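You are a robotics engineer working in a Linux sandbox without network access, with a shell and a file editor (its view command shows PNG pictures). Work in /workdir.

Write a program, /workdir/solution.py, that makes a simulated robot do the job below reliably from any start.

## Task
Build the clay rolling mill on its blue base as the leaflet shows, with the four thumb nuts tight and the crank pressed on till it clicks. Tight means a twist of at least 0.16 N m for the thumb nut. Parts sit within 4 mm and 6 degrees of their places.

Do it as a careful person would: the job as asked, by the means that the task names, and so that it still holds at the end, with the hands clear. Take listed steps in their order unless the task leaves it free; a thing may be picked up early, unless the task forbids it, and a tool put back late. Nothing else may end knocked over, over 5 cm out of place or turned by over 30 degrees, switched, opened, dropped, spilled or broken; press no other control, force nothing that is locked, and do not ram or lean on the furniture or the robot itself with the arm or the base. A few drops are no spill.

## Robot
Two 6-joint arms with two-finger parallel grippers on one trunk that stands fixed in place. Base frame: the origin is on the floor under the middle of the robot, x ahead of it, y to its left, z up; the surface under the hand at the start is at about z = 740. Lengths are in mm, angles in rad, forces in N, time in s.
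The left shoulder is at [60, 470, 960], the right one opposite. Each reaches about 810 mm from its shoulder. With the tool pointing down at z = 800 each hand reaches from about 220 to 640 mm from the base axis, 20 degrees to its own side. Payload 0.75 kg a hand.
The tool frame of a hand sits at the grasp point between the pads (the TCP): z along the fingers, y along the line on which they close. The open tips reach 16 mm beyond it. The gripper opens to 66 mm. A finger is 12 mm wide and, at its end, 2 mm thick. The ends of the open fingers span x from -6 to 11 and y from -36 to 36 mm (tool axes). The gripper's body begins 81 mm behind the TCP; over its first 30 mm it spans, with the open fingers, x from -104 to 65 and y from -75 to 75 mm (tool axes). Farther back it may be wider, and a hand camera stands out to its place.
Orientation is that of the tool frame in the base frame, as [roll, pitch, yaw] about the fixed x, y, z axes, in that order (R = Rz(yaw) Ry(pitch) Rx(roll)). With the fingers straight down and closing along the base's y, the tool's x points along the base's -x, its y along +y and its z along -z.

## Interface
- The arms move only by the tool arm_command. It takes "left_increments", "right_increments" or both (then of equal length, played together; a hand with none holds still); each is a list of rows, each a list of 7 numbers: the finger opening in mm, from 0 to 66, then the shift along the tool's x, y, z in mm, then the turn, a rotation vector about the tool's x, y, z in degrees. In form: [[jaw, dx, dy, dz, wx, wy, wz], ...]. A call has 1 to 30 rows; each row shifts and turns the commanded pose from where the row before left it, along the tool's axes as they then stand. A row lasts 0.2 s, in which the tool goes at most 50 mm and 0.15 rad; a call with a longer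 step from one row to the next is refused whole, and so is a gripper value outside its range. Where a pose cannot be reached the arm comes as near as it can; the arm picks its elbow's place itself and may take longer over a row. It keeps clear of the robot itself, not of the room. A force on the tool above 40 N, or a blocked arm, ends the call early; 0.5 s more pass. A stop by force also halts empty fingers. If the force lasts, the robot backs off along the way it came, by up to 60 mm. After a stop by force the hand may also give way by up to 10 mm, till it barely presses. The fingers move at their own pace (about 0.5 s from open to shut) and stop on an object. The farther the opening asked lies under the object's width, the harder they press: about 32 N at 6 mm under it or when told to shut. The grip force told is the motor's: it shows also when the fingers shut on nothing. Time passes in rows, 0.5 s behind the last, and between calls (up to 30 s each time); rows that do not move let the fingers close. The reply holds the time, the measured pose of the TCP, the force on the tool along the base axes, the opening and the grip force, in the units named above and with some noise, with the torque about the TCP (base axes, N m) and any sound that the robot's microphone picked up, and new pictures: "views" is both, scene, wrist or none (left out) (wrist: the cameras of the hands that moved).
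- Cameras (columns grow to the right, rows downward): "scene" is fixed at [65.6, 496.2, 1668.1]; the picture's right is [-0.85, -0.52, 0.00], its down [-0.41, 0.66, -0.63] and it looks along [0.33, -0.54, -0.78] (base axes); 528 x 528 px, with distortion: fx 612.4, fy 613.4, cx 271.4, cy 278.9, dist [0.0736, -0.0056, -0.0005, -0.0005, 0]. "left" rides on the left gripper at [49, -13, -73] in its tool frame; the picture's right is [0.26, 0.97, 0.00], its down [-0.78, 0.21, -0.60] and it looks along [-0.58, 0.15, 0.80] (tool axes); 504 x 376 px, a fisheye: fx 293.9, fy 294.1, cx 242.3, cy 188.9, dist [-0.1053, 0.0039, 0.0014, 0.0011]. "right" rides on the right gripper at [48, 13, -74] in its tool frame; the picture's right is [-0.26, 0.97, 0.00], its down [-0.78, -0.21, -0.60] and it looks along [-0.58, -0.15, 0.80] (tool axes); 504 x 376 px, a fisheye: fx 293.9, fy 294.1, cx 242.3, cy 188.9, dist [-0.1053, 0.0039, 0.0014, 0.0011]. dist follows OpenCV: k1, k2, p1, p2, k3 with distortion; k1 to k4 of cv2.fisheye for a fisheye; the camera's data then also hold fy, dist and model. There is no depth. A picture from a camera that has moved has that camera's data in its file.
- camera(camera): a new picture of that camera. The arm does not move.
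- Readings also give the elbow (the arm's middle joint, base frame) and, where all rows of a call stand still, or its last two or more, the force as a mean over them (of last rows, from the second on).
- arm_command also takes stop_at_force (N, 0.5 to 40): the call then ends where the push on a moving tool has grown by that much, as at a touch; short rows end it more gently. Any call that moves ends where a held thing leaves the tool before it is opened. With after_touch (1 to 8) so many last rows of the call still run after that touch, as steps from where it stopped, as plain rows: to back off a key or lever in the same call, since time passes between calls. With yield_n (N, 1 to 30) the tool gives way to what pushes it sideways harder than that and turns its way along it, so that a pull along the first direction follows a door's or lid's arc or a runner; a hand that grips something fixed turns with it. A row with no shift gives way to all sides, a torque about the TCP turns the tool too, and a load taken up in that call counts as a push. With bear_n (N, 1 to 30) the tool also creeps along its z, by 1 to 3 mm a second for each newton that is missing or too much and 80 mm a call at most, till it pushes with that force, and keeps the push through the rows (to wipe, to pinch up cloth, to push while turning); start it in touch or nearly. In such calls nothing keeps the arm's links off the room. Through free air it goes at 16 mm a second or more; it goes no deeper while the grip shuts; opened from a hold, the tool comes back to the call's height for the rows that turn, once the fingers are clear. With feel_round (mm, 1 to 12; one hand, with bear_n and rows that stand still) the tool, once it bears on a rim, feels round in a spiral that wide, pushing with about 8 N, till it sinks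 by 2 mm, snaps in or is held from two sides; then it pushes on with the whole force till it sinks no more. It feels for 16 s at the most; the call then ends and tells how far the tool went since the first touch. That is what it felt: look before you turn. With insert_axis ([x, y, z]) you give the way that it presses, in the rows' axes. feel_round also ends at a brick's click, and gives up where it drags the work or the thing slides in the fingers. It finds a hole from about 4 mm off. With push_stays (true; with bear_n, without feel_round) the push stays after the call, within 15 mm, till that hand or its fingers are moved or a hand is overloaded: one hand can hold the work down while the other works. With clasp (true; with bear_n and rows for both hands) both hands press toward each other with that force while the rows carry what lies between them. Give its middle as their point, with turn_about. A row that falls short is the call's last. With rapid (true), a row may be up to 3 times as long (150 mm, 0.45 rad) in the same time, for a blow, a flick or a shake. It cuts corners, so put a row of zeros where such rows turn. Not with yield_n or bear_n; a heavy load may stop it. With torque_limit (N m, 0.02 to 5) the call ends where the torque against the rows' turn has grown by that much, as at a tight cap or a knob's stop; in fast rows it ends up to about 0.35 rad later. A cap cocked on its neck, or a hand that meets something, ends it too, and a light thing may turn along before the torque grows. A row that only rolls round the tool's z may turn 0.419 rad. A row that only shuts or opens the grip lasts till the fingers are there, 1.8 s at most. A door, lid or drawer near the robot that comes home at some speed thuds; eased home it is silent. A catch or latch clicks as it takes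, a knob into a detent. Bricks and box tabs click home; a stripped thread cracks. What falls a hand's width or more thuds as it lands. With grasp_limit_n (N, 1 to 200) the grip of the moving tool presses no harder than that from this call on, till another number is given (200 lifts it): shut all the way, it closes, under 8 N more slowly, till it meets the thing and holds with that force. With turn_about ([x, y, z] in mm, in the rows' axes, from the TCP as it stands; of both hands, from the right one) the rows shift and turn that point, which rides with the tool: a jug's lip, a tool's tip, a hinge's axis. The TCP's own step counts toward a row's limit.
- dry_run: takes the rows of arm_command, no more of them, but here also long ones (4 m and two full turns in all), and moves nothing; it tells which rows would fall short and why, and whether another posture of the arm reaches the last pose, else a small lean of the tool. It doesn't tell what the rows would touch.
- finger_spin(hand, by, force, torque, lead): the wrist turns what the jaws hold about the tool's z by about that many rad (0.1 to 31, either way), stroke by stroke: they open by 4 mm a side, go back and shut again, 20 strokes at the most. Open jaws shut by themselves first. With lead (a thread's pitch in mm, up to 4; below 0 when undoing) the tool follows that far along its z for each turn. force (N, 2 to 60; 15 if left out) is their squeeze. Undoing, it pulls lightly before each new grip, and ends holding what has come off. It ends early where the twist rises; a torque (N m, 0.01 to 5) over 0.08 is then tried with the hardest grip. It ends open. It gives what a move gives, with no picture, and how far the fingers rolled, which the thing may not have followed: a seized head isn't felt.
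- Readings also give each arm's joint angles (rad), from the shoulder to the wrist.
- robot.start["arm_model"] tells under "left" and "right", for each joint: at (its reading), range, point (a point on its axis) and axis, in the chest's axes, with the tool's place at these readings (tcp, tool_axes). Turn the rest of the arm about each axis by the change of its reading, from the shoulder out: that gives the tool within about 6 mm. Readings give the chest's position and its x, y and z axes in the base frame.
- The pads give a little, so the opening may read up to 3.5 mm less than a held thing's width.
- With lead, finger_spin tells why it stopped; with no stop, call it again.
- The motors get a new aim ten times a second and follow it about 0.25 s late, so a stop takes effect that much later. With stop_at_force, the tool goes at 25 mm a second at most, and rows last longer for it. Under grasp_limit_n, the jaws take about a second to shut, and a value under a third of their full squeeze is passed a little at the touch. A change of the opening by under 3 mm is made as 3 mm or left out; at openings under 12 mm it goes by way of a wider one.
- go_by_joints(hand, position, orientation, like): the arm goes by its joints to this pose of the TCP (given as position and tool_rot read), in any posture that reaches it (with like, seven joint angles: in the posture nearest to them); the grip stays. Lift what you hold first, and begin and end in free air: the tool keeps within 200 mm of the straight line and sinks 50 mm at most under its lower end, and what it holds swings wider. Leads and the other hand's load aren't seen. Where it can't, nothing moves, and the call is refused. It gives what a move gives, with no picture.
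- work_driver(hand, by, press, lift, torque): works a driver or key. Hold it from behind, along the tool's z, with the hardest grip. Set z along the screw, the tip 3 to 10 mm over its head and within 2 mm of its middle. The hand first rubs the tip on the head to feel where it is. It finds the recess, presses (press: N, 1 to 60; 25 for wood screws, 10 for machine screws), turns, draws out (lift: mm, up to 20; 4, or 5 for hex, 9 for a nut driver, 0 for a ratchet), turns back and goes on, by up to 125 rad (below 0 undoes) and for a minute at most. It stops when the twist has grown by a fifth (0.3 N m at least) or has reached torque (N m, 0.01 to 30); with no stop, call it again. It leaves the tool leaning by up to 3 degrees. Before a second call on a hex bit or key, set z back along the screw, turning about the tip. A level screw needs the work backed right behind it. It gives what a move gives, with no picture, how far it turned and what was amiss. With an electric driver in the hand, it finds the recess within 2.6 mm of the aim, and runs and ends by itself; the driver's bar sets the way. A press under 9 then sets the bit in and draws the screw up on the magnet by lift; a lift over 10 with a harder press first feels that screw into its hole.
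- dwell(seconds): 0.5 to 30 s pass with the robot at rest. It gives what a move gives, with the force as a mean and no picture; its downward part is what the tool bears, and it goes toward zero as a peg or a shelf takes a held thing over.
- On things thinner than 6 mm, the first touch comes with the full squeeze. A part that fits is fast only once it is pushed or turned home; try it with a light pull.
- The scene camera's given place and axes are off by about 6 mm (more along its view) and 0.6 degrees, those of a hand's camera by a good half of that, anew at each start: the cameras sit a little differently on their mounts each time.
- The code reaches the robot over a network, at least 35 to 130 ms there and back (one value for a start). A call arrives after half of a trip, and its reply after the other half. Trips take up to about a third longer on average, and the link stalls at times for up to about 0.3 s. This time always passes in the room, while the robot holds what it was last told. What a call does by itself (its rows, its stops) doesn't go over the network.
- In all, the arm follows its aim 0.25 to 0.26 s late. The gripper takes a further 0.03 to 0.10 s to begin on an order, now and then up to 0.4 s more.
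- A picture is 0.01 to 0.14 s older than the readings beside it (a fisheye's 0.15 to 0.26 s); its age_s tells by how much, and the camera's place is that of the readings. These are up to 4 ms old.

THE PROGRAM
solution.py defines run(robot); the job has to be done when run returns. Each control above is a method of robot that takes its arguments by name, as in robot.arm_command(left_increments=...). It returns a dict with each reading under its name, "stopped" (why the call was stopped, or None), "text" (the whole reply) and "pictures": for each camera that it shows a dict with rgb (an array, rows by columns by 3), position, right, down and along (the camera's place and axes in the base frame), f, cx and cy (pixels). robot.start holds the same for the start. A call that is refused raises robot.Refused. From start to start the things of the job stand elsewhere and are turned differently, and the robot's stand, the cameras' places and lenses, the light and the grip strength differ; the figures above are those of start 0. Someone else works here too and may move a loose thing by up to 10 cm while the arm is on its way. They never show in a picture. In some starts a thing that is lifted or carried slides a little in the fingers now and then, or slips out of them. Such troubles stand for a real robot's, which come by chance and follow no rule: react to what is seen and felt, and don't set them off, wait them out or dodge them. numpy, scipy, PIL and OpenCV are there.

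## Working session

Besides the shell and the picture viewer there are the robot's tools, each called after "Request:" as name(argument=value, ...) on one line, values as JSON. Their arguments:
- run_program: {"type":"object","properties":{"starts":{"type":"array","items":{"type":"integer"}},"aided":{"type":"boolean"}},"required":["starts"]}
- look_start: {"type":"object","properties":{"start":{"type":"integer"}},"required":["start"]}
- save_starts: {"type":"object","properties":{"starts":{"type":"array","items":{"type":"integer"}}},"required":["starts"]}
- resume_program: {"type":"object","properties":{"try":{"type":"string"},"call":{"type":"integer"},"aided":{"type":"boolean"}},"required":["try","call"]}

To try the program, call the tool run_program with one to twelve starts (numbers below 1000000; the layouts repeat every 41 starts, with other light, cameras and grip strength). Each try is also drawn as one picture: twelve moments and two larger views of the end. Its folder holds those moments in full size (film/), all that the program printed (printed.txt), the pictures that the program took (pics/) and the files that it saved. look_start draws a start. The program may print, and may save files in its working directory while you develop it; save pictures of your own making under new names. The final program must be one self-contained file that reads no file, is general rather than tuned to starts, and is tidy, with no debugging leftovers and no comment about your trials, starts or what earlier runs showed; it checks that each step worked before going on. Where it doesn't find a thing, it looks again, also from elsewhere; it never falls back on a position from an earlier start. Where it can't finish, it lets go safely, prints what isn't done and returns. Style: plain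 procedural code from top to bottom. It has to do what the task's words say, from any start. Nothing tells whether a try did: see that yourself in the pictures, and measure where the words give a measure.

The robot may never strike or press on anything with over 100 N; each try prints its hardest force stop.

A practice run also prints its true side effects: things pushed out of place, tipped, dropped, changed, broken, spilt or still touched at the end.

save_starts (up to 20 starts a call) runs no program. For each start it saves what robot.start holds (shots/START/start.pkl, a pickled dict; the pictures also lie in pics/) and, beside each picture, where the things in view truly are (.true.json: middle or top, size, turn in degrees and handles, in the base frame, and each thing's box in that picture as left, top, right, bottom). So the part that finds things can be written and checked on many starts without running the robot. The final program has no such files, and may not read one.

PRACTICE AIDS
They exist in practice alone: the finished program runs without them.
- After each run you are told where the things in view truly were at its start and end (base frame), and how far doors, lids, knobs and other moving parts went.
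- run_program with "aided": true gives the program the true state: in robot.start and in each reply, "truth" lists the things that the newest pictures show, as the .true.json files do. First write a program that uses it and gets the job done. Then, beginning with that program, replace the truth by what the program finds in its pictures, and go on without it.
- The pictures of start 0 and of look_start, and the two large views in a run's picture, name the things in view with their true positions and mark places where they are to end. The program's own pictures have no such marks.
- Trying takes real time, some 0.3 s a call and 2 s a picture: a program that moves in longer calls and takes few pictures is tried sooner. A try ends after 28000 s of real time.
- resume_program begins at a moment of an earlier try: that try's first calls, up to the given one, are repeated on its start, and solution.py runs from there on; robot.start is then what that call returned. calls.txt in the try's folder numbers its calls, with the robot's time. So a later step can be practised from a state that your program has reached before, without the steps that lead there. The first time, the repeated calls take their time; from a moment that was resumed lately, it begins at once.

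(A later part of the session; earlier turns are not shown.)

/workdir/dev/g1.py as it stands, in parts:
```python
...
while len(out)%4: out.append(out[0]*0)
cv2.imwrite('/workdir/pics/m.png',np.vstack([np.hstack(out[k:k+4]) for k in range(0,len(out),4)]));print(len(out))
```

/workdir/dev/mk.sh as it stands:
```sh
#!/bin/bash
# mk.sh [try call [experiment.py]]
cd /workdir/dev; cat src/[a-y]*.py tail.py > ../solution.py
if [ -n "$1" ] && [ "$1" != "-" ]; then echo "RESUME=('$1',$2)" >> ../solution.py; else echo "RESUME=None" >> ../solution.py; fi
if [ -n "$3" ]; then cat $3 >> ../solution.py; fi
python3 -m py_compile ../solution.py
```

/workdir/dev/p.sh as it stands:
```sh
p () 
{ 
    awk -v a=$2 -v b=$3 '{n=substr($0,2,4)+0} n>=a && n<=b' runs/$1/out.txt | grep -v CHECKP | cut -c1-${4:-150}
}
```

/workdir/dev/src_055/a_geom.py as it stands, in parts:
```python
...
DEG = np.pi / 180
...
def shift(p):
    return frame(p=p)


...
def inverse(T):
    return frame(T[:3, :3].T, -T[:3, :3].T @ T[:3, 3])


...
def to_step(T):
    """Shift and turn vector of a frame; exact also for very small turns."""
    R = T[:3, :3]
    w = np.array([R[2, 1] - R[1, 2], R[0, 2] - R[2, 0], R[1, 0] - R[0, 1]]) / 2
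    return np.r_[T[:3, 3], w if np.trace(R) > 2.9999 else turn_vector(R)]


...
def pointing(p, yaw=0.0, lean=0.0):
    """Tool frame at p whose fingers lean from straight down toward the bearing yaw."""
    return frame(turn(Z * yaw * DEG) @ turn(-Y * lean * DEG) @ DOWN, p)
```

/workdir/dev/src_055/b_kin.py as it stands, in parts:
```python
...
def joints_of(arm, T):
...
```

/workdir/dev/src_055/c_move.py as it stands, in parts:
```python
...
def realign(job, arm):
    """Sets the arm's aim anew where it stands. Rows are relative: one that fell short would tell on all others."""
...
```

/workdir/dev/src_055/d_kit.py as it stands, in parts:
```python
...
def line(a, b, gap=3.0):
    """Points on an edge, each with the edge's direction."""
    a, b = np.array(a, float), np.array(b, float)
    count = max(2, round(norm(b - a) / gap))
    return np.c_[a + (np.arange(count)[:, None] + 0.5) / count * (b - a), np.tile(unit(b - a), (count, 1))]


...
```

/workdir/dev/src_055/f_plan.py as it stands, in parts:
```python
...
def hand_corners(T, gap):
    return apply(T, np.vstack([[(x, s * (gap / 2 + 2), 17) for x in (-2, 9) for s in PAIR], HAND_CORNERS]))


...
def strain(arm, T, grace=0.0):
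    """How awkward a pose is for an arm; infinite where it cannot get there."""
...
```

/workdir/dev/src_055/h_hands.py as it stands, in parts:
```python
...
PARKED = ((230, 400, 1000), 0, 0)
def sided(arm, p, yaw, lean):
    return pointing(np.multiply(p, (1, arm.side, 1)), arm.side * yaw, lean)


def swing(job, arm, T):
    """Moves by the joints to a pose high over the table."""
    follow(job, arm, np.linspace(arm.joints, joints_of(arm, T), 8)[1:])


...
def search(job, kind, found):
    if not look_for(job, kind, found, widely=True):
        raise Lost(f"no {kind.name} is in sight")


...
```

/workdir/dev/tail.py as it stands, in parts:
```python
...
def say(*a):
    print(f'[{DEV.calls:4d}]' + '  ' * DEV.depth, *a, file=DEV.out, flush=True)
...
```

```bash
cd /workdir; grep -h "meet the robot" runs/*/out.txt | wc -l; grep -l "meet the robot" runs/*/out.txt | tr '\n' ' '; echo; grep "\[ 640\]" runs/055_start65/out.txt | cut -c1-600; cat dev/q9.py; python3 dev/q9.py 055_start65 left 636 646; cat dev/tail.py | head -150
```

```text
58
runs/036_start10/out.txt runs/037_start0/out.txt runs/042_start25/out.txt runs/053_start54/out.txt runs/055_start65/out.txt 
[ 640]       !! arm_command stopped: None | left hand out of reach, approached as far as the arm can: row 28 (row 28: the arm would meet the robot's body; short by 7.0 mm and 0.0 rad)
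import pickle,sys,numpy as np
np.set_printoptions(suppress=True,linewidth=200,precision=1)
tr=pickle.load(open(f'/workdir/runs/{sys.argv[1]}/trace.pkl','rb'))
h=sys.argv[2];k=h=='right'
for c,n,kw,r in tr:
    if int(sys.argv[3])<=c<=int(sys.argv[4]):
        cmd=np.array(r[h+'_position'])-r['cmd'][k][0][:3,3]
        print(c,n[:3],r['rows'].get(h+'_increments',''),r['clock'],np.array(r[h+'_position']),'r-c',cmd,'q6',r[h+'_joint angles'][6],'gap',r[h+'_finger_gap'],'F',np.array(r[h+'_contact_force']),'tz',r[h+'_torque'][2],str(r['stopped'] or '')[:40])
636 go_  1159.5 [356.2 113.9 877.3] r-c [-0.3  0.5  0.2] q6 0.918 gap 37.2 F [ 0.6 -1.5 -1.4] tz -0.03 
637 arm 4 1160.9 [356.8 113.7 909.4] r-c [ -2.9   4.  -23.4] q6 0.923 gap 37.2 F [ 0.3  0.3 -8.3] tz 0.03 
638 arm 1 1161.7 [356.9 113.5 909.9] r-c [ -2.8   3.8 -22.9] q6 0.923 gap 37.2 F [ 0.5 -0.3 -8.7] tz 0.0 
639 go_  1165.3 [357.2 112.5 911.4] r-c [ -2.5   2.8 -21.4] q6 0.923 gap 37.2 F [ 4.7 -6.   0.8] tz -0.03 
640 arm 29 1171.8 [311.8 331.3 820.8] r-c [-0.4 -0.4 19.4] q6 -0.733 gap 37.2 F [ 1.6 -1.7  5.9] tz 0.15 
641 go_  1172.6 [311.5 331.7 819.9] r-c [-0.7 -0.  18.5] q6 -0.733 gap 37.2 F [ 2.3 -1.7 -3.7] tz -0.04 
642 arm 1 1173.4 [313.1 330.1 816.3] r-c [-3.4  2.1 13.1] q6 -0.696 gap 37.2 F [-3.4  2.7  5.6] tz 0.16 
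643 go_  1174.2 [312.8 330.2 816.1] r-c [-3.7  2.2 12.9] q6 -0.698 gap 37.2 F [ 1.6 -0.8 -1.3] tz 0.05 
644 arm 1 1175.2 [314.7 328.5 816.5] r-c [-1.8  0.5 13.3] q6 -0.681 gap 37.2 F [-1.6  1.6  4.2] tz 0.09 
645 go_  1176.0 [314.2 328.9 816.4] r-c [-2.3  0.9 13.2] q6 -0.686 gap 37.2 F [ 0.2  0.2 -2. ] tz 0.06 
646 go_  1176.9 [314.3 328.8 816.5] r-c [-2.8  2.8 -4.6] q6 -0.686 gap 37.2 F [-0.5  0.  -1.3] tz 0.06 


# ================================================================ DEV ONLY
import pickle, sys, time, os, traceback, functools
np.set_printoptions(suppress=True, linewidth=200, precision=1)
DEV = Record(calls=0, job=None, depth=0, t0=time.time(), clock=0, truth=[])
ALLKINDS = {k.name: k for k in KINDS + [REST]}
NAMES = {'rolling mill base': BASE, 'bearing block': BEARING, 'spacer block': SPACER, 'cap block': CAP, 'idle roller': IDLER, 'drive roller': DRIVER, 'feed board': BOARD, 'thumb nut': NUT, 'hand crank': CRANK, 'roller rest': REST}
def say(*a):
    print(f'[{DEV.calls:4d}]' + '  ' * DEV.depth, *a, file=DEV.out, flush=True)
class Spy:
    def __init__(s, robot): s.r = robot; s.start = robot.start; s.Refused = robot.Refused
    def __getattr__(s, n):
        f = getattr(s.r, n)
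        def g(**kw):
            DEV.calls += 1
            try: r = f(**kw)
            except s.Refused as e:
                say('!! REFUSED', n, str(e)[:200]); raise
            DEV.clock = r.get('clock', DEV.clock)
            if r.get('truth'): DEV.truth = r['truth']['things'] if isinstance(r['truth'], dict) else r['truth']
            extra = [l for l in r['text'].split('\n') if l.strip() and not l.startswith(('clock', 'left_', 'right_', 'chest', 'It is shown', 'picture', 'Picture'))]
            if (r.get('stopped') and 'torque grew' not in r['stopped']) or 'out of reach' in r['text'] or 'heard' in r['text']: say('!!', n, 'stopped:', str(r.get('stopped'))[:90], '|', ' / '.join(l for l in extra if not l.startswith(('stopped', 'left joints', 'right joints')))[:300])
            DEV.trace.append((DEV.calls, n, {k: v for k, v in kw.items() if 'incr' not in k}, dict({k: v for k, v in r.items() if k not in ('pictures', 'truth')}, cmd=[(a.command, a.way.copy()) for a in DEV.job.arms] if DEV.job else None, rows={k: len(v) for k, v in kw.items() if 'incr' in k})))
            return r
        return g
class Pk(pickle.Pickler):
    def persistent_id(s, o):
        if isinstance(o, Spy): return 'robot'
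        if isinstance(o, Record) and ALLKINDS.get(getattr(o, 'name', None)) is o: return o.name
class Up(pickle.Unpickler):
    def persistent_load(s, i): return DEV.robot if i == 'robot' else ALLKINDS[i]
def slim(job):
    j = Record(**vars(job)); j.reply = {k: v for k, v in job.reply.items() if k != 'pictures'}; return j
def checkpoint(job, label):
    with open(f'ck_{DEV.calls}.pkl', 'wb') as f: Pk(f).dump(slim(job))
    say('CHECKPOINT', label, f'clock {DEV.clock:.0f} real {time.time()-DEV.t0:.0f}')
def brief(v):
    if isinstance(v, Record):
        if hasattr(v, 'joints'): return v.name
        if hasattr(v, 'carrier'): return f'{v.kind.name}#{v.number}@{spot(v).round()}' + (f'up{place_of(v)[2,:3].round(1)}v{v.votes:.1f}' if v.strayed or place_of(v)[2,2] < .9 else '')
        if hasattr(v, 'entry'): return f'seat:{v.kind.name}{v.pose[:3,3]}'
        if hasattr(v, 'hold'): return f'way({v.arm.name} c{v.cost:.1f} lean{v.hold.lean} at{v.hold.tool[:3,3]} jaw{v.jaw})'
        if hasattr(v, 'take'): return f'move({brief(v.thing)} c{v.cost:.1f} to {v.goal[:3,3].round()})'
        return ''
    if isinstance(v, np.ndarray): return str(v[:3, 3] if v.shape == (4, 4) else v if v.size < 8 else '')
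    if isinstance(v, list): return '[' + ' '.join(map(brief, v[:3])) + ']'
    return f'{v:.1f}' if isinstance(v, float) else str(v)
def traced(name, ck=False, after=None, quiet=False):
    f = globals().get(name)
    if f is None: return
    def g(job, *a, **kw):
        DEV.job = job
        if ck and hasattr(job, 'reply') and not (name == 'fill_seat' and a[0].part is not None): checkpoint(job, name)
        if not quiet: say(name, *map(brief, a))
        DEV.depth += 1
        try: r = f(job, *a, **kw)
        except Trouble as t:
            if not hasattr(t, 'said'): say('TROUBLE', t); t.said = 1
            raise
        except Exception as t:
            if not hasattr(t, 'said'): say('Error', traceback.format_exc()); t.said = 1
            raise
        finally: DEV.depth -= 1
        if after: after(r, job, *a, **kw)
        elif r is not None and r is not True and r is not False: say(name, '->', brief(r))
        return r
    globals()[name] = g
def overlay(job, view, arm, sc=1.5):
    im = cv2.resize((255 * (view.lens['rgb'][:, :, ::-1] / 255.) ** .75).astype(np.uint8), None, fx=sc, fy=sc, interpolation=cv2.INTER_CUBIC)
    cam = inverse(true_pose(arm) @ arm.mount); sc_ = [(t, cam @ place_of(t)) for t in job.things]
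    for t, C in sc_:
        if C[2, 3] < -50 or norm(C[:3, 3]) > 420: continue
        e = outline(t.kind, inverse(C)[:3, 3]); e = e[in_sight(view, t.kind, C, e[:, :3], [(o.kind, inverse(D)) for o, D in sc_ if o is not t and norm(D[:3, 3] - C[:3, 3]) < 200])]
        if len(e):
            for q in project(view.lens, apply(C, e[:, :3])): cv2.circle(im, tuple(np.round(((q + .5) * sc - .5) * 4).astype(int)), 3, (255, 0, 255) if t.seen_at == job.looks else (0, 255, 255), -1, cv2.LINE_AA, 2)
    return im[::-1, ::-1]
def after_look(view, job, arm):
    cv2.imwrite(f'v{DEV.calls:04d}.jpg', overlay(job, view, arm), [1, 85])
    near = [(t, r) for t, r in view.fits if r.range < 230 or t is job.base]
    say('look', arm.name[0], f'gap{arm.gap:.1f}', ' '.join(f'{t.kind.name[:3]}{t.number}:{r.share:.1f}/{r.support:.1f}/s{r.surprise:.1f}' for t, r in near), *([f'HELD {"" if just_seen(job, arm.held) else "UNSEEN"}', to_step(arm.held.pose)[:3]] if arm.held else []))
def after_settle(r, job, arm, T, within=0.6, point=(0, 0, 0), *a, **kw):
    m = correction(arm, T, point, (1, 1, 1))[1]; say('settle', m[:3], m[3:] / DEG, 'F', np.array(job.reply[arm.name + '_contact_force']))
def after_lower(r, job, arm, T, *a, **kw):
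    m = correction(arm, T, (0, 0, 0), (1, 1, 1))[1]; say('feed', T[:3, 3], 'miss', m[:3], m[3:] / DEG, 'F', np.array(job.reply[arm.name + '_contact_force']))
def after_grip(r, job, arm, *a, **kw): say('grip', arm.name[0], a[0], 'gap', arm.gap, 'force', job.reply[arm.name + '_finger_force'])
_add_thing = add_thing
def add_thing(job, *a):
    t = _add_thing(job, *a); t.number = job.count = vars(job).get('count', 0); job.count += 1; return t
_study = study
def study(job, arm, picture):
    if job.base is not None:
        with open(f's{DEV.calls:04d}.pkl', 'wb') as f: Pk(f).dump((slim(job), arm.name, picture, DEV.truth))
    return _study(job, arm, picture)
_refit = refit
def refit(job, view, arm, thing, *a, **kw):
    p, n = thing.pose, len(view.fits); r = _refit(job, view, arm, thing, *a, **kw)
    if len(view.fits) > n: say('refit', thing.kind.name, to_step(inverse(p) @ thing.pose) / [1, 1, 1, DEG, DEG, DEG], f'{view.fits[-1][1].support:.2f}')
    return r
_find_fallen, _try_guess = find_fallen, try_guess
def find_fallen(job, kind, p, shots):
    with open(f'f{DEV.calls:04d}.pkl', 'wb') as f: Pk(f).dump((slim(job), kind, p, [(a.name, {k: v for k, v in r.items() if k != 'pictures'}, v.lens, v.camera, v.colours[kind.colour], np.packbits(v.free)) for a, r, v in shots]))
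    DEV.merits = []; n = job.count; _find_fallen(job, kind, p, shots); t = job.things[-1]
    say('FALLEN', kind.name, p.round(), brief(t) if t.number >= n else None, sorted(DEV.merits)[::-1][:4])
def try_guess(job, kind, T, propped, shots, keep=False):
    m = _try_guess(job, kind, T, propped, shots, keep)
    if not keep: DEV.merits.append((round(float(m), 1), int(T[2, 2] * 10), int(propped)))
    return m
_forget = forget
def forget(job, thing):
    if job.base is not None and thing.seen and not thing.doubtful: say('FORGET', brief(thing))
    _forget(job, thing)
def dev_wrap():
    for n in ('bring_base_near', 'move_part', 'draw_base', 'fill_seat', 'fit_part', 'tighten', 'press_crank'): traced(n, True)
    traced('roll', after=lambda r, job, arm, *a, **kw: say('roll', r, round(arm.joints[5] / DEG, 1), 'tz', job.reply[arm.name + '_torque'][2]), quiet=True)
    for n in ('take', 'set_down', 'clear_hands', 'examine', 'lower_part', 'return_to_seat'): traced(n)
    def after_fit(r, job, arm, seat):
        t = seat.part; say('SEATED', seat.kind.name, 'seen', just_seen(job, t), to_step(inverse(seat.goal) @ t.pose) / [1, 1, 1, DEG, DEG, DEG])
    traced('fit_part', after=after_fit, quiet=True)
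    traced('look', after=after_look, quiet=True); traced('settle', after=after_settle, quiet=True); traced('feed', after=after_lower, quiet=True); traced('grip', after=after_grip, quiet=True)
_run, _begin, _survey = run, begin, survey
def run(robot):
    global begin, survey
    DEV.out = open('out.txt', 'w'); DEV.robot = Spy(robot); DEV.trace = []; dev_wrap()
    try:
        if RESUME:
            job = Up(open(f'/workdir/runs/{RESUME[0]}/ck_{RESUME[1]}.pkl', 'rb')).load(); DEV.calls = RESUME[1]
            for k, v in dict(route=None, last_place={}, clicked=False, fallen=None).items(): vars(job).setdefault(k, v)
            if 'left_position' in robot.start: note_reply(job, robot.start)
            for s_, n_ in zip(job.seats, make_seats()):
                for k in ('pose', 'entry', 'out'): setattr(s_, k, getattr(n_, k))
            for a_ in job.arms: vars(a_).setdefault('lead', np.zeros(6)); vars(a_).setdefault('sent', a_.command)
            for t_ in job.things:
                for k, v in dict(strayed=False, doubtful=False, shown=0.0, votes=vars(t_).get('long_end', 0.0)).items(): vars(t_).setdefault(k, v)
            for s_ in job.seats: vars(s_).setdefault('done', s_.part is not None); vars(s_).setdefault('doubtful', False)
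            DEV.job = job
            begin, survey = (lambda r: job), (lambda j: True)
            if 'experiment' in globals(): return experiment(job)
        elif 'experiment' in globals():
            job = begin(DEV.robot); DEV.job = job; survey(job); return experiment(job)
        _run(DEV.robot)
    except Exception:
        say(traceback.format_exc()); print('CRASH', traceback.format_exc()[-600:])
    finally:
        say('END', f'clock {DEV.clock:.0f} real {time.time()-DEV.t0:.0f}'); pickle.dump(DEV.trace, open('trace.pkl', 'wb'))
```

```bash
cd /workdir; . dev/p.sh; p 055_start65 60 135 190 | grep -v settle | head -70
```

```text
[  60]         look r gap30.2 bas92:1.0/1.0/s1.2 spa133:1.0/1.0/s0.7 bea96:1.0/0.9/s6.1 cap128:1.0/0.9/s0.8
[  60] fill_seat seat:bearing block[ 0.  66.2 16. ]
[  60]   bring_base_near
[  60]     move_part move(thumb nut#100@[608. 201. 740.] c6.5 to [ 280. -100.  740.])
[  60]       take thumb nut#100@[608. 201. 740.] way(left c0.6 lean20 at[-0.1  0.  22.6] jaw39)
[  65]         look l gap39.1 bas92:1.0/1.0/s0.9 thu100:1.0/1.0/s1.1
[  67]         look l gap39.1 bas92:1.0/1.0/s0.2 thu100:1.0/0.9/s2.1
[  74]         grip l 0 gap 25.0 force 33.1
[  76]         look l gap25.0 bas92:1.0/1.0/s1.0 thu100:1.0/0.9/s1.8 HELD  [ 8.2 -0.1 18.1]
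[  76]       set_down left [ 280. -100.  740.]
[  78]         !! arm_command stopped: stopped in row 5 (left hand): the held thing left the tool; the commanded pose is now the  | 
[  79]         FORGET thumb nut#100@[593. 173. 806.]
[  79]         TROUBLE the thumb nut slipped out of the fingers
[  79] fill_seat seat:bearing block[ 0.  66.2 16. ]
[  82]   look l gap65.7 bas92:1.0/0.9/s1.2
[  82]   examine  [574.  124.7 749.3]
[  85]     look l gap65.7 bas92:1.0/1.0/s1.0 thu186:1.0/1.0/s1.5
[  88]     look l gap65.7 bas92:1.0/0.9/s0.8
[  91]     look l gap65.7 bas92:1.0/1.0/s1.2 thu99:1.0/1.0/s1.3 thu186:0.8/0.6/s1.2
[  91]     FALLEN thumb nut [574. 125. 749.] thumb nut#207@[565. 133. 752.]up[-1. -0.  0.]v0.0 [(10.5, 0, 0), (9.4, 10, 0), (8.9, 9, 1), (8.6, -9, 1)]
[  91]   bring_base_near
[  91]     move_part move(thumb nut#207@[565. 133. 752.]up[-1. -0.  0.]v0.0 c11.8 to [380. 340. 752.])
[  91]       take thumb nut#207@[565. 133. 752.]up[-1. -0.  0.]v0.0 way(left c9.2 lean1 at[-9.1  3.3  9. ] jaw34)
[  94]         look l gap33.8 bas92:1.0/1.0/s1.0 thu99:1.0/1.0/s1.0 thu207:1.0/0.8/s1.0
[  96]         look l gap33.8 bas92:1.0/1.0/s1.1 thu99:0.9/1.0/s1.0 thu207:1.0/0.8/s2.5
[ 106]         grip l 0 gap 17.8 force 32.9
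[ 108]         look l gap17.8 bas92:1.0/1.0/s1.0 thu99:0.9/1.0/s1.4 thu207:1.0/0.9/s1.2 HELD  [3.7 9.1 8.1]
[ 108]       set_down left [380.  340.  752.4]
[ 111]         look l gap17.6 bas92:1.0/1.0/s1.9 dri103:0.9/0.9/s1.8 idl94:0.9/1.0/s2.0 thu98:1.0/1.0/s2.2 thu207:0.9/0.7/s0.5 HELD  [3.9 9.1 7.9]
[ 111]         refit thumb nut [ 3.   1.2 -0.3 -0.1  0.1  9.6] 0.95
[ 115]         feed [373.7 332.3 762.6] miss [-1.1 -1.7  0.4] [ 0.1 -0.   0.2] F [-17.2  10.8   9.7]
[ 116]         grip l 27 gap 26.7 force 0.0
[ 118]         look l gap26.7 bas92:1.0/1.0/s1.2 dri103:0.9/0.9/s1.9 idl94:0.9/0.9/s1.1 spa95:0.7/1.0/s0.9 cap119:1.0/1.0/s1.0 thu98:0.8/0.9/s1.4 thu207:0.6/0.6/s3.9
[ 118] fill_seat seat:bearing block[ 0.  66.2 16. ]
[ 118]   bring_base_near
[ 118]     move_part move(thumb nut#98@[317. 301. 740.] c6.3 to [ 280. -100.  740.])
[ 118]       take thumb nut#98@[317. 301. 740.] way(left c0.5 lean20 at[-0.1  0.  22.6] jaw39)
[ 121]         look l gap38.6 bas92:1.0/0.8/s1.0 spa95:1.0/1.0/s1.3 thu98:1.0/1.0/s1.3 thu207:1.0/1.0/s1.4
[ 123]         look l gap38.6 spa95:1.0/1.0/s1.1 thu98:1.0/1.0/s1.8 thu207:0.9/1.0/s0.6
[ 130]         grip l 0 gap 24.8 force 33.2
[ 132]         look l gap24.8 bas92:0.9/0.9/s1.9 idl94:1.0/1.0/s0.6 thu207:0.9/1.0/s0.4 thu98:1.0/0.9/s1.5 HELD  [ 8.2 -0.2 19.7]
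[ 132]       set_down left [ 280. -100.  740.]
[ 135]         look l gap24.4 bea96:0.9/0.9/s2.8 cap128:0.9/1.0/s2.1 thu98:1.0/0.8/s1.5 HELD  [ 8.7 -0.2 19.4]
[ 135]         refit thumb nut [-0.7 -0.7  0.5 -0.9  1.1 -0. ] 0.91
```

```bash
cd /workdir; cat > dev/q20.py <<'E'
import pickle,sys,numpy as np
np.set_printoptions(suppress=True,linewidth=200,precision=2)
for run in '036_start10 037_start0 042_start25 053_start54 055_start65'.split():
    tr=pickle.load(open(f'/workdir/runs/{run}/trace.pkl','rb'));n0=0
    for c,n,kw,r in tr:
        if "meet the robot" in r['text'] and n0<4:
            n0+=1
            l=[l for l in r['text'].split('\n') if 'meet the robot' in l][0]
            h='left' if l.startswith('left') else 'right'
            print(run,c,h,np.array(r[h+'_position']),np.array(r[h+'_tool_rot']),np.array(r[h+'_joint angles']),np.array(r[h+'_elbow']),l[-60:])
E
python3 dev/q20.py; cat dev/off.py
```

```text
036_start10 551 right [ 268.7 -120.8  830.1] [-3.12  0.83  2.94] [ 1.4   0.5   0.    1.95 -1.01  1.06  2.3 ] [  93. -277. 1195.] m would meet the robot's body; short by 14.0 mm and 0.0 rad)
036_start10 567 right [271.  163.5 823.7] [-3.08  0.83 -2.53] [ 1.42  1.02  0.    0.92 -0.9   0.84  1.34] [ 102.  -186.1 1067. ] rm would meet the robot's body; short by 4.0 mm and 0.0 rad)
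036_start10 569 right [271.  163.4 822.8] [-3.08  0.83 -2.53] [ 1.42  1.02  0.    0.92 -0.9   0.84  1.35] [ 102.  -186.  1066.3] would meet the robot's body; short by 36.0 mm and 0.035 rad)
036_start10 570 right [270.9 163.3 822.5] [-3.07  0.83 -2.53] [ 1.42  1.02  0.    0.92 -0.9   0.84  1.35] [ 102.  -186.  1066.3] would meet the robot's body; short by 38.0 mm and 0.035 rad)
import glob,pickle,sys,time,json
exec(''.join(open(f).read() for f in sorted(glob.glob('/workdir/dev/src/[a-y]*.py'))))
np.set_printoptions(suppress=True,linewidth=170,precision=2)
NAMES={'rolling mill base':BASE,'bearing block':BEARING,'spacer block':SPACER,'cap block':CAP,'idle roller':IDLER,'drive roller':DRIVER,'feed board':BOARD,'thumb nut':NUT,'hand crank':CRANK,'roller rest':REST}
def tpose(t):
    k=NAMES[t['name']];c=np.array(t['centre']);y=t['yaw']*DEG
    if k in(IDLER,DRIVER): return frame(turn(Z*(y+np.pi)),c)@shift([0,10*(k is DRIVER),0])
    if k is CRANK: return frame(turn(Z*y),c)@shift([-22.5,27,0])
    return frame(turn(Z*(y+np.pi/2)),[c[0],c[1],740])
def alltruth(log):
    T={}
    for r in log:
        tr=r.get('truth',[]);tr=tr['things'] if isinstance(tr,dict) else tr
        for t in tr:
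            if t['name'] in NAMES: T[(t['name'],round(t['centre'][0]/4),round(t['centre'][1]/4))]=t
    return [(NAMES[t['name']],tpose(t)) for t in T.values()]
def newjob(start):
    job=Record(arms=[make_arm(start,h) for h in('left','right')],things=[],count=0,doubt=np.diag(np.tile(ARM_SPREAD,2)**2),looks=0,robot=None,leaflet=(700,0),edge=195,seats=make_seats(),fallen=None,last_place={},base=None,watched=np.zeros(len(GRID)),bare=np.zeros(len(GRID)))
    for a in job.arms: a.mount=find_mount(a,[start['pictures'][a.name]])
    return job
def overlay(job,view,arm,sc=1.25,things=None):
    im=cv2.resize((255*(view.lens['rgb'][:,:,::-1]/255.)**.75).astype(np.uint8),None,fx=sc,fy=sc,interpolation=cv2.INTER_CUBIC)
    cam=inverse(true_pose(arm)@arm.mount);sc_=[(t,cam@place_of(t)) for t in job.things]
    for t,C in sc_:
        e=outline(t.kind,inverse(C)[:3,3]);e=e[in_sight(view,t.kind,C,e[:,:3],[(o.kind,inverse(D)) for o,D in sc_ if o is not t])]
        if len(e):
            for q in project(view.lens,apply(C,e[:,:3])): cv2.circle(im,tuple(np.round(((q+.5)*sc-.5)*4).astype(int)),3,(255,0,255) if t.seen_at==job.looks else (0,255,255),-1,cv2.LINE_AA,2)
    return im

def topview(job,sc=.55,extra=None,title=''):
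    im=np.zeros((65,121,3),np.uint8);im[...]=(255*job.bare/np.maximum(job.watched,1)).reshape(65,121,1)*.7;im[(job.watched==0).reshape(65,121)]=(80,0,0)
    im=cv2.resize(im[::-1,::-1],None,fx=10*sc,fy=10*sc,interpolation=cv2.INTER_NEAREST)
    f=lambda P:np.c_[(605-P[:,1])*sc,(795-P[:,0])*sc]
    col=dict(blue=(200,90,0),green=(0,160,0),red=(0,0,220),orange=(0,120,255),yellow=(0,220,230),wood=(90,150,200),black=(30,30,30),white=(255,255,255))
    for t in sorted(job.things,key=lambda t:-t.kind.radius*(t.kind in(BASE,REST))):
        for s,r in zip(t.kind.solids,t.kind.rims): cv2.fillConvexPoly(im,cv2.convexHull(f(apply(place_of(t),r)).astype(np.int32)),col.get(s.colour,(90,60,120)))
    if extra is not None:
        for p in f(extra).astype(int): cv2.circle(im,tuple(p),1,(255,0,255),-1)
    cv2.putText(im,title,(5,15),0,.5,(0,255,255));return im
ALLKINDS={k.name:k for k in KINDS+[REST]}
class Up(pickle.Unpickler):
    def persistent_load(s,i): return None if i=='robot' else ALLKINDS[i]
def snap(f):
    job,name,pic,truth=Up(open(f,'rb')).load();return job,job.arms[name=='right'],pic,truth
def ck(f): return Up(open(f,'rb')).load()Traceback (most recent call last):
  File "/workdir/dev/q20.py", line 4, in <module>
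    tr=pickle.load(open(f'/workdir/runs/{run}/trace.pkl','rb'));n0=0
                   ~~~~^^^^^^^^^^^^^^^^^^^^^^^^^^^^^^^^^^^^^^^
FileNotFoundError: [Errno 2] No such file or directory: '/workdir/runs/037_start0/trace.pkl'
```

```bash
cd /workdir; sed -i "s/036_start10 037_start0 042_start25/042_start25/" dev/q20.py; python3 dev/q20.py; grep "meet the robot" runs/037_start0/out.txt | head -3 | cut -c1-200; for r in 042_start25 053_start54; do grep -B6 -A3 "meet the robot" runs/$r/out.txt | grep -v CHECKP| head -14 | cut -c1-170; done
```

```text
042_start25 858 left [256.5 124.2 755.8] [ 3.1  -0.02  1.91] [ 1.08  0.55  0.    1.89 -0.07  0.71 -0.1 ] [ 158.2  287.  1185.1] rm would meet the robot's body; short by 3.0 mm and 0.0 rad)
042_start25 859 left [256.4 124.1 755.6] [ 3.1  -0.02  1.91] [ 1.08  0.55  0.    1.89 -0.07  0.71 -0.1 ] [ 158.2  287.  1185.1] would meet the robot's body; short by 16.0 mm and 0.035 rad)
042_start25 860 left [256.  124.6 755.2] [ 3.1  -0.02  1.91] [ 1.08  0.55  0.    1.9  -0.07  0.72 -0.1 ] [ 158.2  287.  1185.1] would meet the robot's body; short by 18.0 mm and 0.035 rad)
042_start25 861 left [255.9 124.7 755. ] [ 3.1  -0.02  1.91] [ 1.08  0.55  0.    1.9  -0.07  0.72 -0.1 ] [ 158.2  287.  1185.1] would meet the robot's body; short by 18.0 mm and 0.035 rad)
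053_start54 837 right [ 331.3 -158.9  779.1] [-3.12 -0.77 -0.48] [ 1.2   0.63  0.    1.9  -1.    0.98 -0.74] [ 142.1 -260.2 1167.1] rm would meet the robot's body; short by 5.0 mm and 0.0 rad)
053_start54 859 right [ 288.3 -174.6  778.6] [ 2.95  1.02 -2.39] [ 0.86  0.56  0.    2.6   3.03  1.05 -3.03] [ 197.  -310.  1182.1] rm would meet the robot's body; short by 3.0 mm and 0.0 rad)
055_start65 640 left [311.8 331.3 820.8] [ 3.14 -0.65  0.58] [ 0.94  0.18  0.    2.47 -1.06  0.77 -0.73] [ 127.   379.  1243.8] rm would meet the robot's body; short by 7.0 mm and 0.0 rad)
055_start65 642 left [313.1 330.1 816.3] [ 3.13 -0.66  0.59] [ 0.94  0.2   0.    2.47 -1.09  0.76 -0.7 ] [ 130.  375. 1242.] m would meet the robot's body; short by 14.0 mm and 0.0 rad)
055_start65 644 left [314.7 328.5 816.5] [ 3.11 -0.66  0.59] [ 0.94  0.2   0.    2.47 -1.1   0.75 -0.68] [ 130.  375. 1242.] would meet the robot's body; short by 14.0 mm and 0.017 rad)
055_start65 657 left [311.8 332.2 822.1] [-3.14 -0.67  0.55] [ 0.94  0.18  0.    2.48 -1.09  0.77 -0.73] [ 125.   380.1 1245. ] rm would meet the robot's body; short by 9.0 mm and 0.0 rad)
870 -300 100 [ 1.34  0.83  2.48 -2.24  1.06 -2.97] right hand would fall short: row 2 (row 2: the arm would meet the robot's body; short by 39.0 mm and 0.175 rad; no clear posture r
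870 -200 160 [ 1.22  0.84  2.1  -2.15  0.84  2.94] right hand would fall short: row 2 (row 2: the arm would meet the robot's body; short by 9.0 mm and 0.035 rad; another posture of 
870 -100 160 [ 1.31  0.95  1.73 -1.81  0.76  2.58] right hand would fall short: row 2 (row 2: the arm would meet the robot's body; short by 12.0 mm and 0.035 rad; another posture of
[ 847]     look l gap66.0 bas62:0.9/1.0/s1.8 thu253:1.0/1.0/s0.8 spa65:1.0/0.9/s0.9
[ 847]     FALLEN thumb nut [281. 121. 750.] thumb nut#274@[251. 123. 740.]up[-0.  0.  1.]v0.0 [(11.3, 9, 0), (10.9, 9, 1), (9.1, 6, 0), (8.7, -9, 1)]
[ 847]   take thumb nut#274@[251. 123. 740.]up[-0.  0.  1.]v0.0 way(left c2.5 lean0 at[ 0.   0.  20.5] jaw39)
[ 849]     look l gap39.0 bas62:1.0/1.0/s0.9 thu274:0.8/0.9/s1.0 spa65:0.9/0.9/s4.4 cap161:1.0/0.9/s3.6
[ 851]     look l gap39.0 bas62:1.0/0.8/s1.2 thu274:0.8/1.0/s1.5 spa65:1.0/1.0/s2.6 bea67:1.0/0.9/s1.6
[ 855]     settle [ 1.5 -1.2  1.9] [-1.2  1.7  0.4] F [-6.2 10.8  2.9]
[ 858]       !! arm_command stopped: None | left hand out of reach, approached as far as the arm can: row 1 (row 1: the arm would meet the robot's body; short by 3.0 mm a
[ 858]     settle [-2.2 -2.9  2.2] [-1.4  1.8 -0.2] F [ 2.6 -1.8  5. ]
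[ 859]     TROUBLE the fingers do not get round the thumb nut
[ 828]       look r gap24.4 bas66:0.9/1.0/s1.6 spa96:1.0/1.0/s2.4 cap70:0.9/1.0/s2.0 bea106:0.6/1.0/s2.5 thu181:0.7/0.9/s2.2 HELD  [0.4 0.1 2.6]
[ 828]     set_down right [ 340.  -180.   752.4]
[ 831]       look r gap24.4 thu75:1.0/0.9/s1.4 thu181:0.6/0.9/s1.4 HELD  [0.2 0.2 3.1]
[ 832]       settle [-0.4  0.  -3.7] [ 0.2 -0.  -0.1] F [ -5.6 -10.5   6.7]
[ 835]       feed [ 338.2 -178.8  754.7] miss [-1.8 -1.  -2.6] [ 0.1  0.7 -0.1] F [-0.9 -0.3 14.8]
[ 836]       grip r 35 gap 35.1 force 0.1
[ 837]       !! arm_command stopped: None | right hand out of reach, approached as far as the arm can: row 4 (row 4: the arm would meet the robot's body; short by 5.0 mm 
[ 839]       look r gap35.4 thu75:0.9/1.0/s1.3 thu181:0.8/1.0/s1.8
[ 839] fill_seat seat:thumb nut[ 27.  -66.2 113. ]
--
[ 849]     set_down right [ 340. -180.  740.]
[ 853]       look r gap24.4 thu75:0.8/0.9/s1.9 spa96:1.0/1.0/s1.4 bea106:1.0/1.0/s1.9 thu181:1.0/0.8/s2.7 HELD  [14.6  0.  17.5]
[ 853]       refit thumb nut [ 0.4 -2.7 -0.2  0.4 -0.7  0.1] 0.95
[ 856]       settle [ 0.5 -0.4 -0.5] [-2.3 -5.   0.2] F [5.  3.2 5.8]
```

```bash
cd /workdir; cat > dev/x_trunk.py <<'E'

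def survey(job): return True
_survey = survey
def experiment(job):
    import re
    out = []
    for arm in job.arms:
        realign(job, arm)
    swing(job, job.arms[1], sided(job.arms[1], *PARKED))
    arm = job.arms[0]
    swing(job, arm, sided(arm, (400, 200, 900), 0, 0))
    rng = np.random.default_rng(1)
    n = 0
    while n < 260:
        y, z, yaw, lean = rng.uniform(-100, 520), rng.uniform(750, 900), rng.uniform(-180, 180), rng.choice([0, 0, 20, 40, 55, -20, -40, -55])
        poses = [pointing((x, y, z), yaw, lean) for x in np.arange(430, 145, -10)]
        if strain(arm, poses[0]) == np.inf: continue
        n += 1
        rows, last = [], arm.command
        for T in poses:
            s = to_step(inverse(last) @ T); rows.append([66.0, *map(float, s[:3]), *map(float, s[3:] / DEG)]); last = T
        try: r = job.robot.dry_run(left_increments=rows)
        except Exception as e: say('ref', e); continue
        out.append((y, z, yaw, lean, poses, r['text']))
    pickle.dump((out, arm), open('trunk.pkl', 'wb'))
E
dev/mk.sh - 0 dev/x_trunk.py
```

```text
cat: dev/x_trunk.py: No such file or directory
```

Request:
run_program(starts=[0])

```text
start 0: the program ran to its end; ended at 1559 s after 989 calls; force stops 0; side effects: none; picture: runs/056_start0/film.png
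truly, at the start (base frame, mm): bearing block middle [292.0, 139.0, 755.0], turned 178.0 degrees; bearing block middle [290.0, -286.0, 755.0], turned 168.0 degrees; spacer block middle [401.0, 319.0, 758.0], turned -88.0 degrees; spacer block middle [371.0, -201.0, 758.0], turned 78.0 degrees; cap block middle [309.0, 289.0, 755.0], turned 143.0 degrees; cap block middle [337.0, -55.0, 755.0], turned 106.0 degrees; idle roller middle [494.0, 278.0, 762.0], turned 165.0 degrees; drive roller middle [558.0, 250.0, 762.0], turned 164.0 degrees; feed board middle [567.0, -173.0, 775.0], turned -64.0 degrees; feed board middle [648.0, -304.0, 775.0], turned -137.0 degrees; thumb nut middle [416.0, -88.0, 749.0], turned 15.0 degrees; thumb nut middle [353.0, 101.0, 749.0], turned -135.0 degrees; thumb nut middle [412.0, 195.0, 749.0], turned -102.0 degrees; thumb nut middle [445.0, -147.0, 749.0], turned 15.0 degrees; hand crank middle [484.0, -323.0, 751.0], turned -16.0 degrees; rolling mill base middle [470.0, 50.0, 803.0], turned -90.0 degrees
truly, at the end (base frame, mm): bearing block middle [338.0, 94.0, 771.0], turned -89.0 degrees; bearing block middle [339.0, -38.0, 771.0], turned 91.0 degrees; spacer block middle [337.0, 95.0, 804.0], turned -89.0 degrees; spacer block middle [339.0, -38.0, 804.0], turned 91.0 degrees; cap block middle [337.0, 95.0, 838.0], turned 91.0 degrees; cap block middle [339.0, -38.0, 838.0], turned 91.0 degrees; idle roller middle [338.0, 27.0, 785.0], turned -179.0 degrees; drive roller middle [338.0, 21.0, 822.0], turned -179.0 degrees; feed board middle [384.0, 30.0, 782.0], turned -89.0 degrees; feed board middle [294.0, 28.0, 782.0], turned -89.0 degrees; thumb nut middle [366.0, -37.0, 862.0], turned -38.0 degrees; thumb nut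 middle [310.0, 94.0, 862.0], turned 65.0 degrees; thumb nut middle [364.0, 95.0, 862.0], turned -91.0 degrees; thumb nut middle [312.0, -38.0, 862.0], turned -20.0 degrees; hand crank middle [337.0, -79.0, 800.0], turned -179.0 degrees; square window wall middle [345.0, -552.0, 778.0], turned 0.0 degrees
```

```bash
cd /workdir; dev/mk.sh - 0 x_trunk.py; tail -3 solution.py
```

```text
        except Exception as e: say('ref', e); continue
        out.append((y, z, yaw, lean, poses, r['text']))
    pickle.dump((out, arm), open('trunk.pkl', 'wb'))
```

Request:
run_program(starts=[0], aided=true)

```text
start 0: the program ran to its end; ended at 39 s after 264 calls; force stops 0; side effects: none; picture: runs/057_start0/film.png
truly, at the start (base frame, mm): bearing block middle [292.0, 139.0, 755.0], turned 178.0 degrees; bearing block middle [290.0, -286.0, 755.0], turned 168.0 degrees; spacer block middle [401.0, 319.0, 758.0], turned -88.0 degrees; spacer block middle [371.0, -201.0, 758.0], turned 78.0 degrees; cap block middle [309.0, 289.0, 755.0], turned 143.0 degrees; cap block middle [337.0, -55.0, 755.0], turned 106.0 degrees; idle roller middle [494.0, 278.0, 762.0], turned 165.0 degrees; drive roller middle [558.0, 250.0, 762.0], turned 164.0 degrees; feed board middle [567.0, -173.0, 775.0], turned -64.0 degrees; feed board middle [648.0, -304.0, 775.0], turned -137.0 degrees; thumb nut middle [416.0, -88.0, 749.0], turned 15.0 degrees; thumb nut middle [353.0, 101.0, 749.0], turned -135.0 degrees; thumb nut middle [412.0, 195.0, 749.0], turned -102.0 degrees; thumb nut middle [445.0, -147.0, 749.0], turned 15.0 degrees; hand crank middle [484.0, -323.0, 751.0], turned -16.0 degrees; rolling mill base middle [470.0, 50.0, 803.0], turned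 -90.0 degrees
truly, at the end (base frame, mm): bearing block middle [292.0, 139.0, 755.0], turned 178.0 degrees; bearing block middle [290.0, -286.0, 755.0], turned 168.0 degrees; spacer block middle [401.0, 319.0, 758.0], turned -88.0 degrees; spacer block middle [371.0, -201.0, 758.0], turned 78.0 degrees; cap block middle [309.0, 289.0, 755.0], turned 143.0 degrees; cap block middle [337.0, -55.0, 755.0], turned 106.0 degrees; idle roller middle [494.0, 278.0, 762.0], turned 165.0 degrees; drive roller middle [558.0, 250.0, 762.0], turned 164.0 degrees; feed board middle [567.0, -173.0, 775.0], turned -64.0 degrees; feed board middle [648.0, -304.0, 775.0], turned -137.0 degrees; thumb nut middle [416.0, -88.0, 749.0], turned 15.0 degrees; thumb nut middle [353.0, 101.0, 749.0], turned -135.0 degrees; thumb nut middle [412.0, 195.0, 749.0], turned -102.0 degrees; thumb nut middle [445.0, -147.0, 749.0], turned 15.0 degrees; hand crank middle [484.0, -323.0, 751.0], turned -16.0 degrees; roller rest middle [527.0, 269.0, 746.0], turned -105.0 degrees
```

```bash
cd /workdir; cat > dev/q21.py <<'E'
exec(open('/workdir/dev/off.py').read())
import re
out,arm=pickle.load(open('/workdir/runs/057_start0/trunk.pkl','rb'))
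print(out[0][5][:600]);print(out[1][5][:600])
res=[]
for y,z,yaw,lean,poses,text in out:
    m=re.search(r"row (\d+): ([^;]*); short by ([\d.]+) mm",text)
    if not m: res.append((y,z,yaw,lean,None,text[:50]));continue
    k=int(m[1])-1;T=poses[k]
    C=hand_corners(T,66);j=C[:,0].argmin()
    res.append((y,z,yaw,lean,k,m[2][:30],float(m[3]),C[j],j,joints_of(arm,T)))
for r in sorted(res,key=lambda r:r[7][1] if r[4] is not None else 1e4):
    if r[4] is not None and 'body' in r[5] and r[4]>0: print(f'y{r[0]:.0f} z{r[1]:.0f} yaw{r[2]:.0f} l{r[3]} k{r[4]} s{r[6]:.0f}',r[7].round(),(r[8]-4)//8,r[9][2].round(2))
import collections
print(collections.Counter(r[5] for r in res))
E
python3 dev/q21.py | cut -c1-300 | awk 'NR<4 || NR%2==0' | head -120
```

```text
every row is in reach
left hand would fall short: row 18, 19, 20, 21, 22, 23, 24, 25, 26, 27, 28, 29 (row 18: the arm would meet the robot's body; short by 12.0 mm and 0.0 rad; no clear posture reaches the last pose from here)
Counter({"the arm would meet the robot's": 184, 'every row is in reach': 49, 'joint 6 at its end (1 is at th': 22, 'joint 4 at its end (1 is at th': 3, 'joint 3, 4, 6 at its end (1 is': 1, "the arm can't take that pose f": 1})
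```

```bash
cd /workdir; sed -i "s/'body' in r\[5\]/'meet' in r[5]/" dev/q21.py; python3 dev/q21.py | cut -c1-100 | awk 'NR>2 && NR%2==0' | paste - - | head -60
```

```text
y51 z789 yaw-154 l-55 k11 s11 [117. -14. 897.] 1 1.15	y-76 z770 yaw110 l-40 k16 s6 [163.  -7. 848.] 0 1.43
y8 z823 yaw-45 l20 k21 s8 [117.   2. 931.] 0 1.56	y24 z821 yaw-57 l0 k21 s7 [140.   5. 946.] 0 1.32
y-42 z840 yaw-86 l20 k22 s10 [129.  22. 948.] 0 1.36	y11 z809 yaw-178 l-20 k23 s12 [ 52.  30. 905.] 2 1.37
y33 z854 yaw-133 l55 k26 s4 [134.  46. 846.] -1 1.76	y189 z764 yaw47 l55 k14 s6 [124.  55. 872.] 1 1.58
y51 z824 yaw8 l20 k23 s4 [  86.   67. 1034.] 1 1.53	y126 z817 yaw-48 l-20 k22 s9 [154.  73. 903.] 0 1.5
y131 z822 yaw-134 l20 k22 s6 [143.  98. 940.] 2 1.89	y-18 z822 yaw-51 l40 k20 s12 [ 95.  99. 982.] 1 1.71
y182 z840 yaw-145 l-40 k23 s6 [  38.  106. 1000.] 1 1.85	y100 z831 yaw-36 l0 k23 s12 [131. 117. 931.] 3 1.69
y133 z798 yaw69 l0 k20 s9 [148. 134. 923.] 0 1.79	y116 z837 yaw55 l0 k22 s8 [131. 137. 962.] 0 1.73
y153 z823 yaw-10 l0 k24 s10 [120. 139. 923.] 3 1.92	y172 z757 yaw-92 l0 k18 s4 [172. 146. 882.] 0 1.89
y137 z843 yaw-172 l0 k25 s8 [ 72. 148. 983.] 2 1.85	y154 z832 yaw-170 l-40 k23 s5 [ 22. 155. 992.] 1 1.95
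y161 z766 yaw48 l20 k18 s11 [147. 161. 874.] 0 1.75	y163 z781 yaw-71 l0 k19 s5 [158. 164. 906.] 0 1.88
y286 z768 yaw-139 l-55 k13 s11 [119. 172. 876.] 1 2.02	y259 z806 yaw-138 l-20 k20 s13 [104. 179. 901.] 2 2.16
y124 z793 yaw79 l-55 k20 s10 [164. 188. 863.] 0 2.19	y236 z782 yaw100 l40 k20 s11 [160. 192. 862.] 0 1.66
y196 z808 yaw41 l-55 k22 s6 [173. 210. 805.] -1 2.02	y166 z853 yaw-124 l20 k23 s6 [137. 210. 938.] 0 2.05
y228 z842 yaw-168 l-40 k25 s10 [   2.  222. 1001.] 1 2.21	y208 z765 yaw5 l0 k20 s4 [162. 229. 865.] 3 2.06
y211 z756 yaw-143 l55 k23 s5 [167. 230. 748.] -1 2.0	y326 z799 yaw38 l40 k18 s9 [ 93. 242. 959.] 1 2.32
y243 z852 yaw103 l0 k23 s11 [119. 253. 977.] 0 2.17	y248 z808 yaw105 l0 k20 s5 [148. 256. 933.] 0 2.17
y93 z813 yaw118 l-55 k17 s12 [133. 265. 922.] 1 2.24	y297 z757 yaw-155 l0 k21 s8 [113. 275. 897.] 2 2.34
y298 z807 yaw-43 l20 k20 s10 [127. 288. 915.] 0 2.55	y274 z766 yaw-122 l0 k20 s11 [150. 291. 891.] 0 2.26
y303 z841 yaw-168 l-20 k25 s12 [ 31. 297. 936.] 2 2.47	y257 z804 yaw-99 l40 k21 s11 [149. 300. 885.] 0 2.47
y287 z837 yaw-154 l55 k23 s9 [171. 312. 829.] -1 2.07	y234 z799 yaw104 l-40 k19 s9 [141. 314. 877.] 0 2.52
y350 z880 yaw-162 l-55 k22 s4 [ -1. 316. 989.] 1 2.56	y286 z825 yaw-167 l55 k24 s12 [167. 317. 817.] -1 2.01
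y222 z888 yaw101 l-55 k27 s9 [ 61. 323. 937.] 0 2.75	y429 z773 yaw-143 l-55 k12 s7 [123. 327. 881.] 1 2.48
y400 z785 yaw126 l40 k22 s11 [166. 330. 865.] 0 2.16	y365 z856 yaw-113 l-20 k25 s5 [ 82. 332. 964.] 0 2.44
y317 z848 yaw-178 l0 k26 s13 [ 63. 339. 988.] 2 2.44	y332 z874 yaw49 l-55 k27 s6 [121. 340. 872.] -1 2.43
y415 z759 yaw117 l40 k21 s9 [165. 353. 839.] 0 2.18	y237 z806 yaw90 l-55 k19 s13 [163. 356. 855.] 0 2.48
y438 z800 yaw-65 l-55 k22 s13 [161. 361. 869.] 0 2.16	y378 z893 yaw-99 l0 k26 s6 [  90.  361. 1018.] 0 2.49
y442 z813 yaw-150 l-55 k11 s9 [121. 366. 921.] 1 2.6	y388 z804 yaw15 l40 k16 s4 [ 92. 373. 963.] 1 2.66
y438 z845 yaw112 l40 k22 s6 [150. 381. 925.] 0 2.28	y397 z810 yaw-18 l-20 k24 s13 [146. 384. 899.] 3 2.4
y366 z780 yaw-147 l55 k23 s11 [168. 387. 772.] -1 2.16	y413 z893 yaw117 l0 k26 s13 [  89.  403. 1018.] 0 2.53
y419 z758 yaw-41 l-55 k23 s10 [163. 405. 756.] -1 2.03	y504 z844 yaw70 l55 k17 s4 [147. 420. 893.] 0 2.52
y433 z796 yaw-166 l-40 k10 s10 [152. 422. 955.] 1 2.6	y414 z860 yaw7 l40 k20 s9 [  52.  425. 1019.] 1 2.82
y346 z875 yaw-79 l40 k24 s5 [ 94. 431. 953.] 0 2.73	y412 z842 yaw4 l0 k25 s12 [112. 433. 942.] 3 2.62
y353 z815 yaw-80 l40 k19 s5 [146. 439. 892.] 0 2.62	y437 z894 yaw15 l0 k26 s12 [ 99. 444. 994.] 3 2.55
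y431 z783 yaw-120 l0 k19 s4 [159. 445. 908.] 0 2.52	y412 z890 yaw145 l0 k25 s4 [  79.  453. 1030.] 2 2.52
y398 z883 yaw146 l-20 k20 s10 [ 94. 459. 979.] 2 2.6	y430 z879 yaw136 l20 k25 s11 [113. 461. 997.] 2 2.41
y485 z785 yaw-6 l-20 k24 s8 [149. 464. 874.] 3 2.47	y406 z792 yaw-97 l55 k19 s4 [170. 466. 861.] 0 2.36
y519 z821 yaw-73 l-40 k21 s6 [155. 468. 901.] 0 2.43	y466 z772 yaw170 l-55 k9 s10 [127. 470. 881.] 1 2.67
y519 z789 yaw126 l20 k21 s10 [158. 473. 875.] 0 2.47	y478 z868 yaw-108 l0 k22 s6 [128. 475. 993.] 0 2.52
y478 z843 yaw-20 l0 k23 s6 [129. 476. 943.] 3 2.6	y458 z825 yaw30 l-55 k23 s13 [166. 479. 822.] -1 2.14
y414 z849 yaw-33 l40 k17 s4 [  95.  483. 1009.] 1 2.8	y471 z890 yaw32 l-40 k24 s11 [156. 491. 883.] -1 2.25
y502 z751 yaw-23 l-20 k23 s9 [155. 493. 839.] 3 2.46	y469 z756 yaw10 l-40 k25 s10 [156. 500. 749.] -1 2.28
y495 z784 yaw24 l-20 k23 s11 [155. 503. 873.] 3 2.44	y473 z850 yaw-122 l20 k22 s9 [146. 515. 935.] 0 2.43
y470 z874 yaw139 l0 k23 s4 [ 104.  521. 1014.] 2 2.54	y511 z886 yaw12 l0 k27 s11 [ 90. 523. 986.] 3 2.59
y508 z860 yaw119 l-20 k21 s11 [119. 531. 968.] 0 2.53	y478 z774 yaw116 l-40 k16 s10 [156. 536. 852.] 0 2.47
y394 z851 yaw124 l-55 k15 s8 [135. 550. 959.] 1 2.67	y483 z835 yaw144 l-55 k12 s11 [121. 581. 943.] 1 2.61
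```

```bash
cd /workdir; cat > dev/q22.py <<'E'
exec(open('/workdir/dev/off.py').read())
import re
out,arm=pickle.load(open('/workdir/runs/057_start0/trunk.pkl','rb'))
good,bad=[],[]
for y,z,yaw,lean,poses,text in out:
    m=re.search(r"row (\d+): ([^;]*); short by ([\d.]+) mm",text)
    if not m: good+=[poses[-1]];continue
    k=int(m[1])-1
    if k>0: good.append(poses[k-1])
    if 'meet' in m[2] and k>0: bad.append(shift(X*(float(m[3])-2))@poses[k])
im=np.full((700,1500,3),255,np.uint8)
cols=[(0,0,255),(0,160,0),(255,0,0),(200,0,200),(0,150,200)]
for T in good:
    C=hand_corners(T,66)
    for g,(a,b) in enumerate([(0,4),(4,12),(12,20),(20,28),(28,36)]):
        for p in C[a:b]:
            if p[0]<250 and p[2]<1080: cv2.circle(im,(int(g*300+max(p[0]-50,0)*1.5),int((1080-p[2])*2)),1,cols[g],-1)
for g in range(5):
    for x in (100,150,200): cv2.line(im,(int(g*300+(x-50)*1.5),0),(int(g*300+(x-50)*1.5),700),(200,200,200))
for z in range(750,1080,50): cv2.line(im,(0,(1080-z)*2),(1500,(1080-z)*2),(200,200,200));cv2.putText(im,str(z),(0,(1080-z)*2),0,.4,(0,0,0))
cv2.imwrite('pics/m.png',im)
pickle.dump((good,bad),open('/tmp/gb.pkl','wb'))
E
python3 dev/q22.py
```

```text
(no output)
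```

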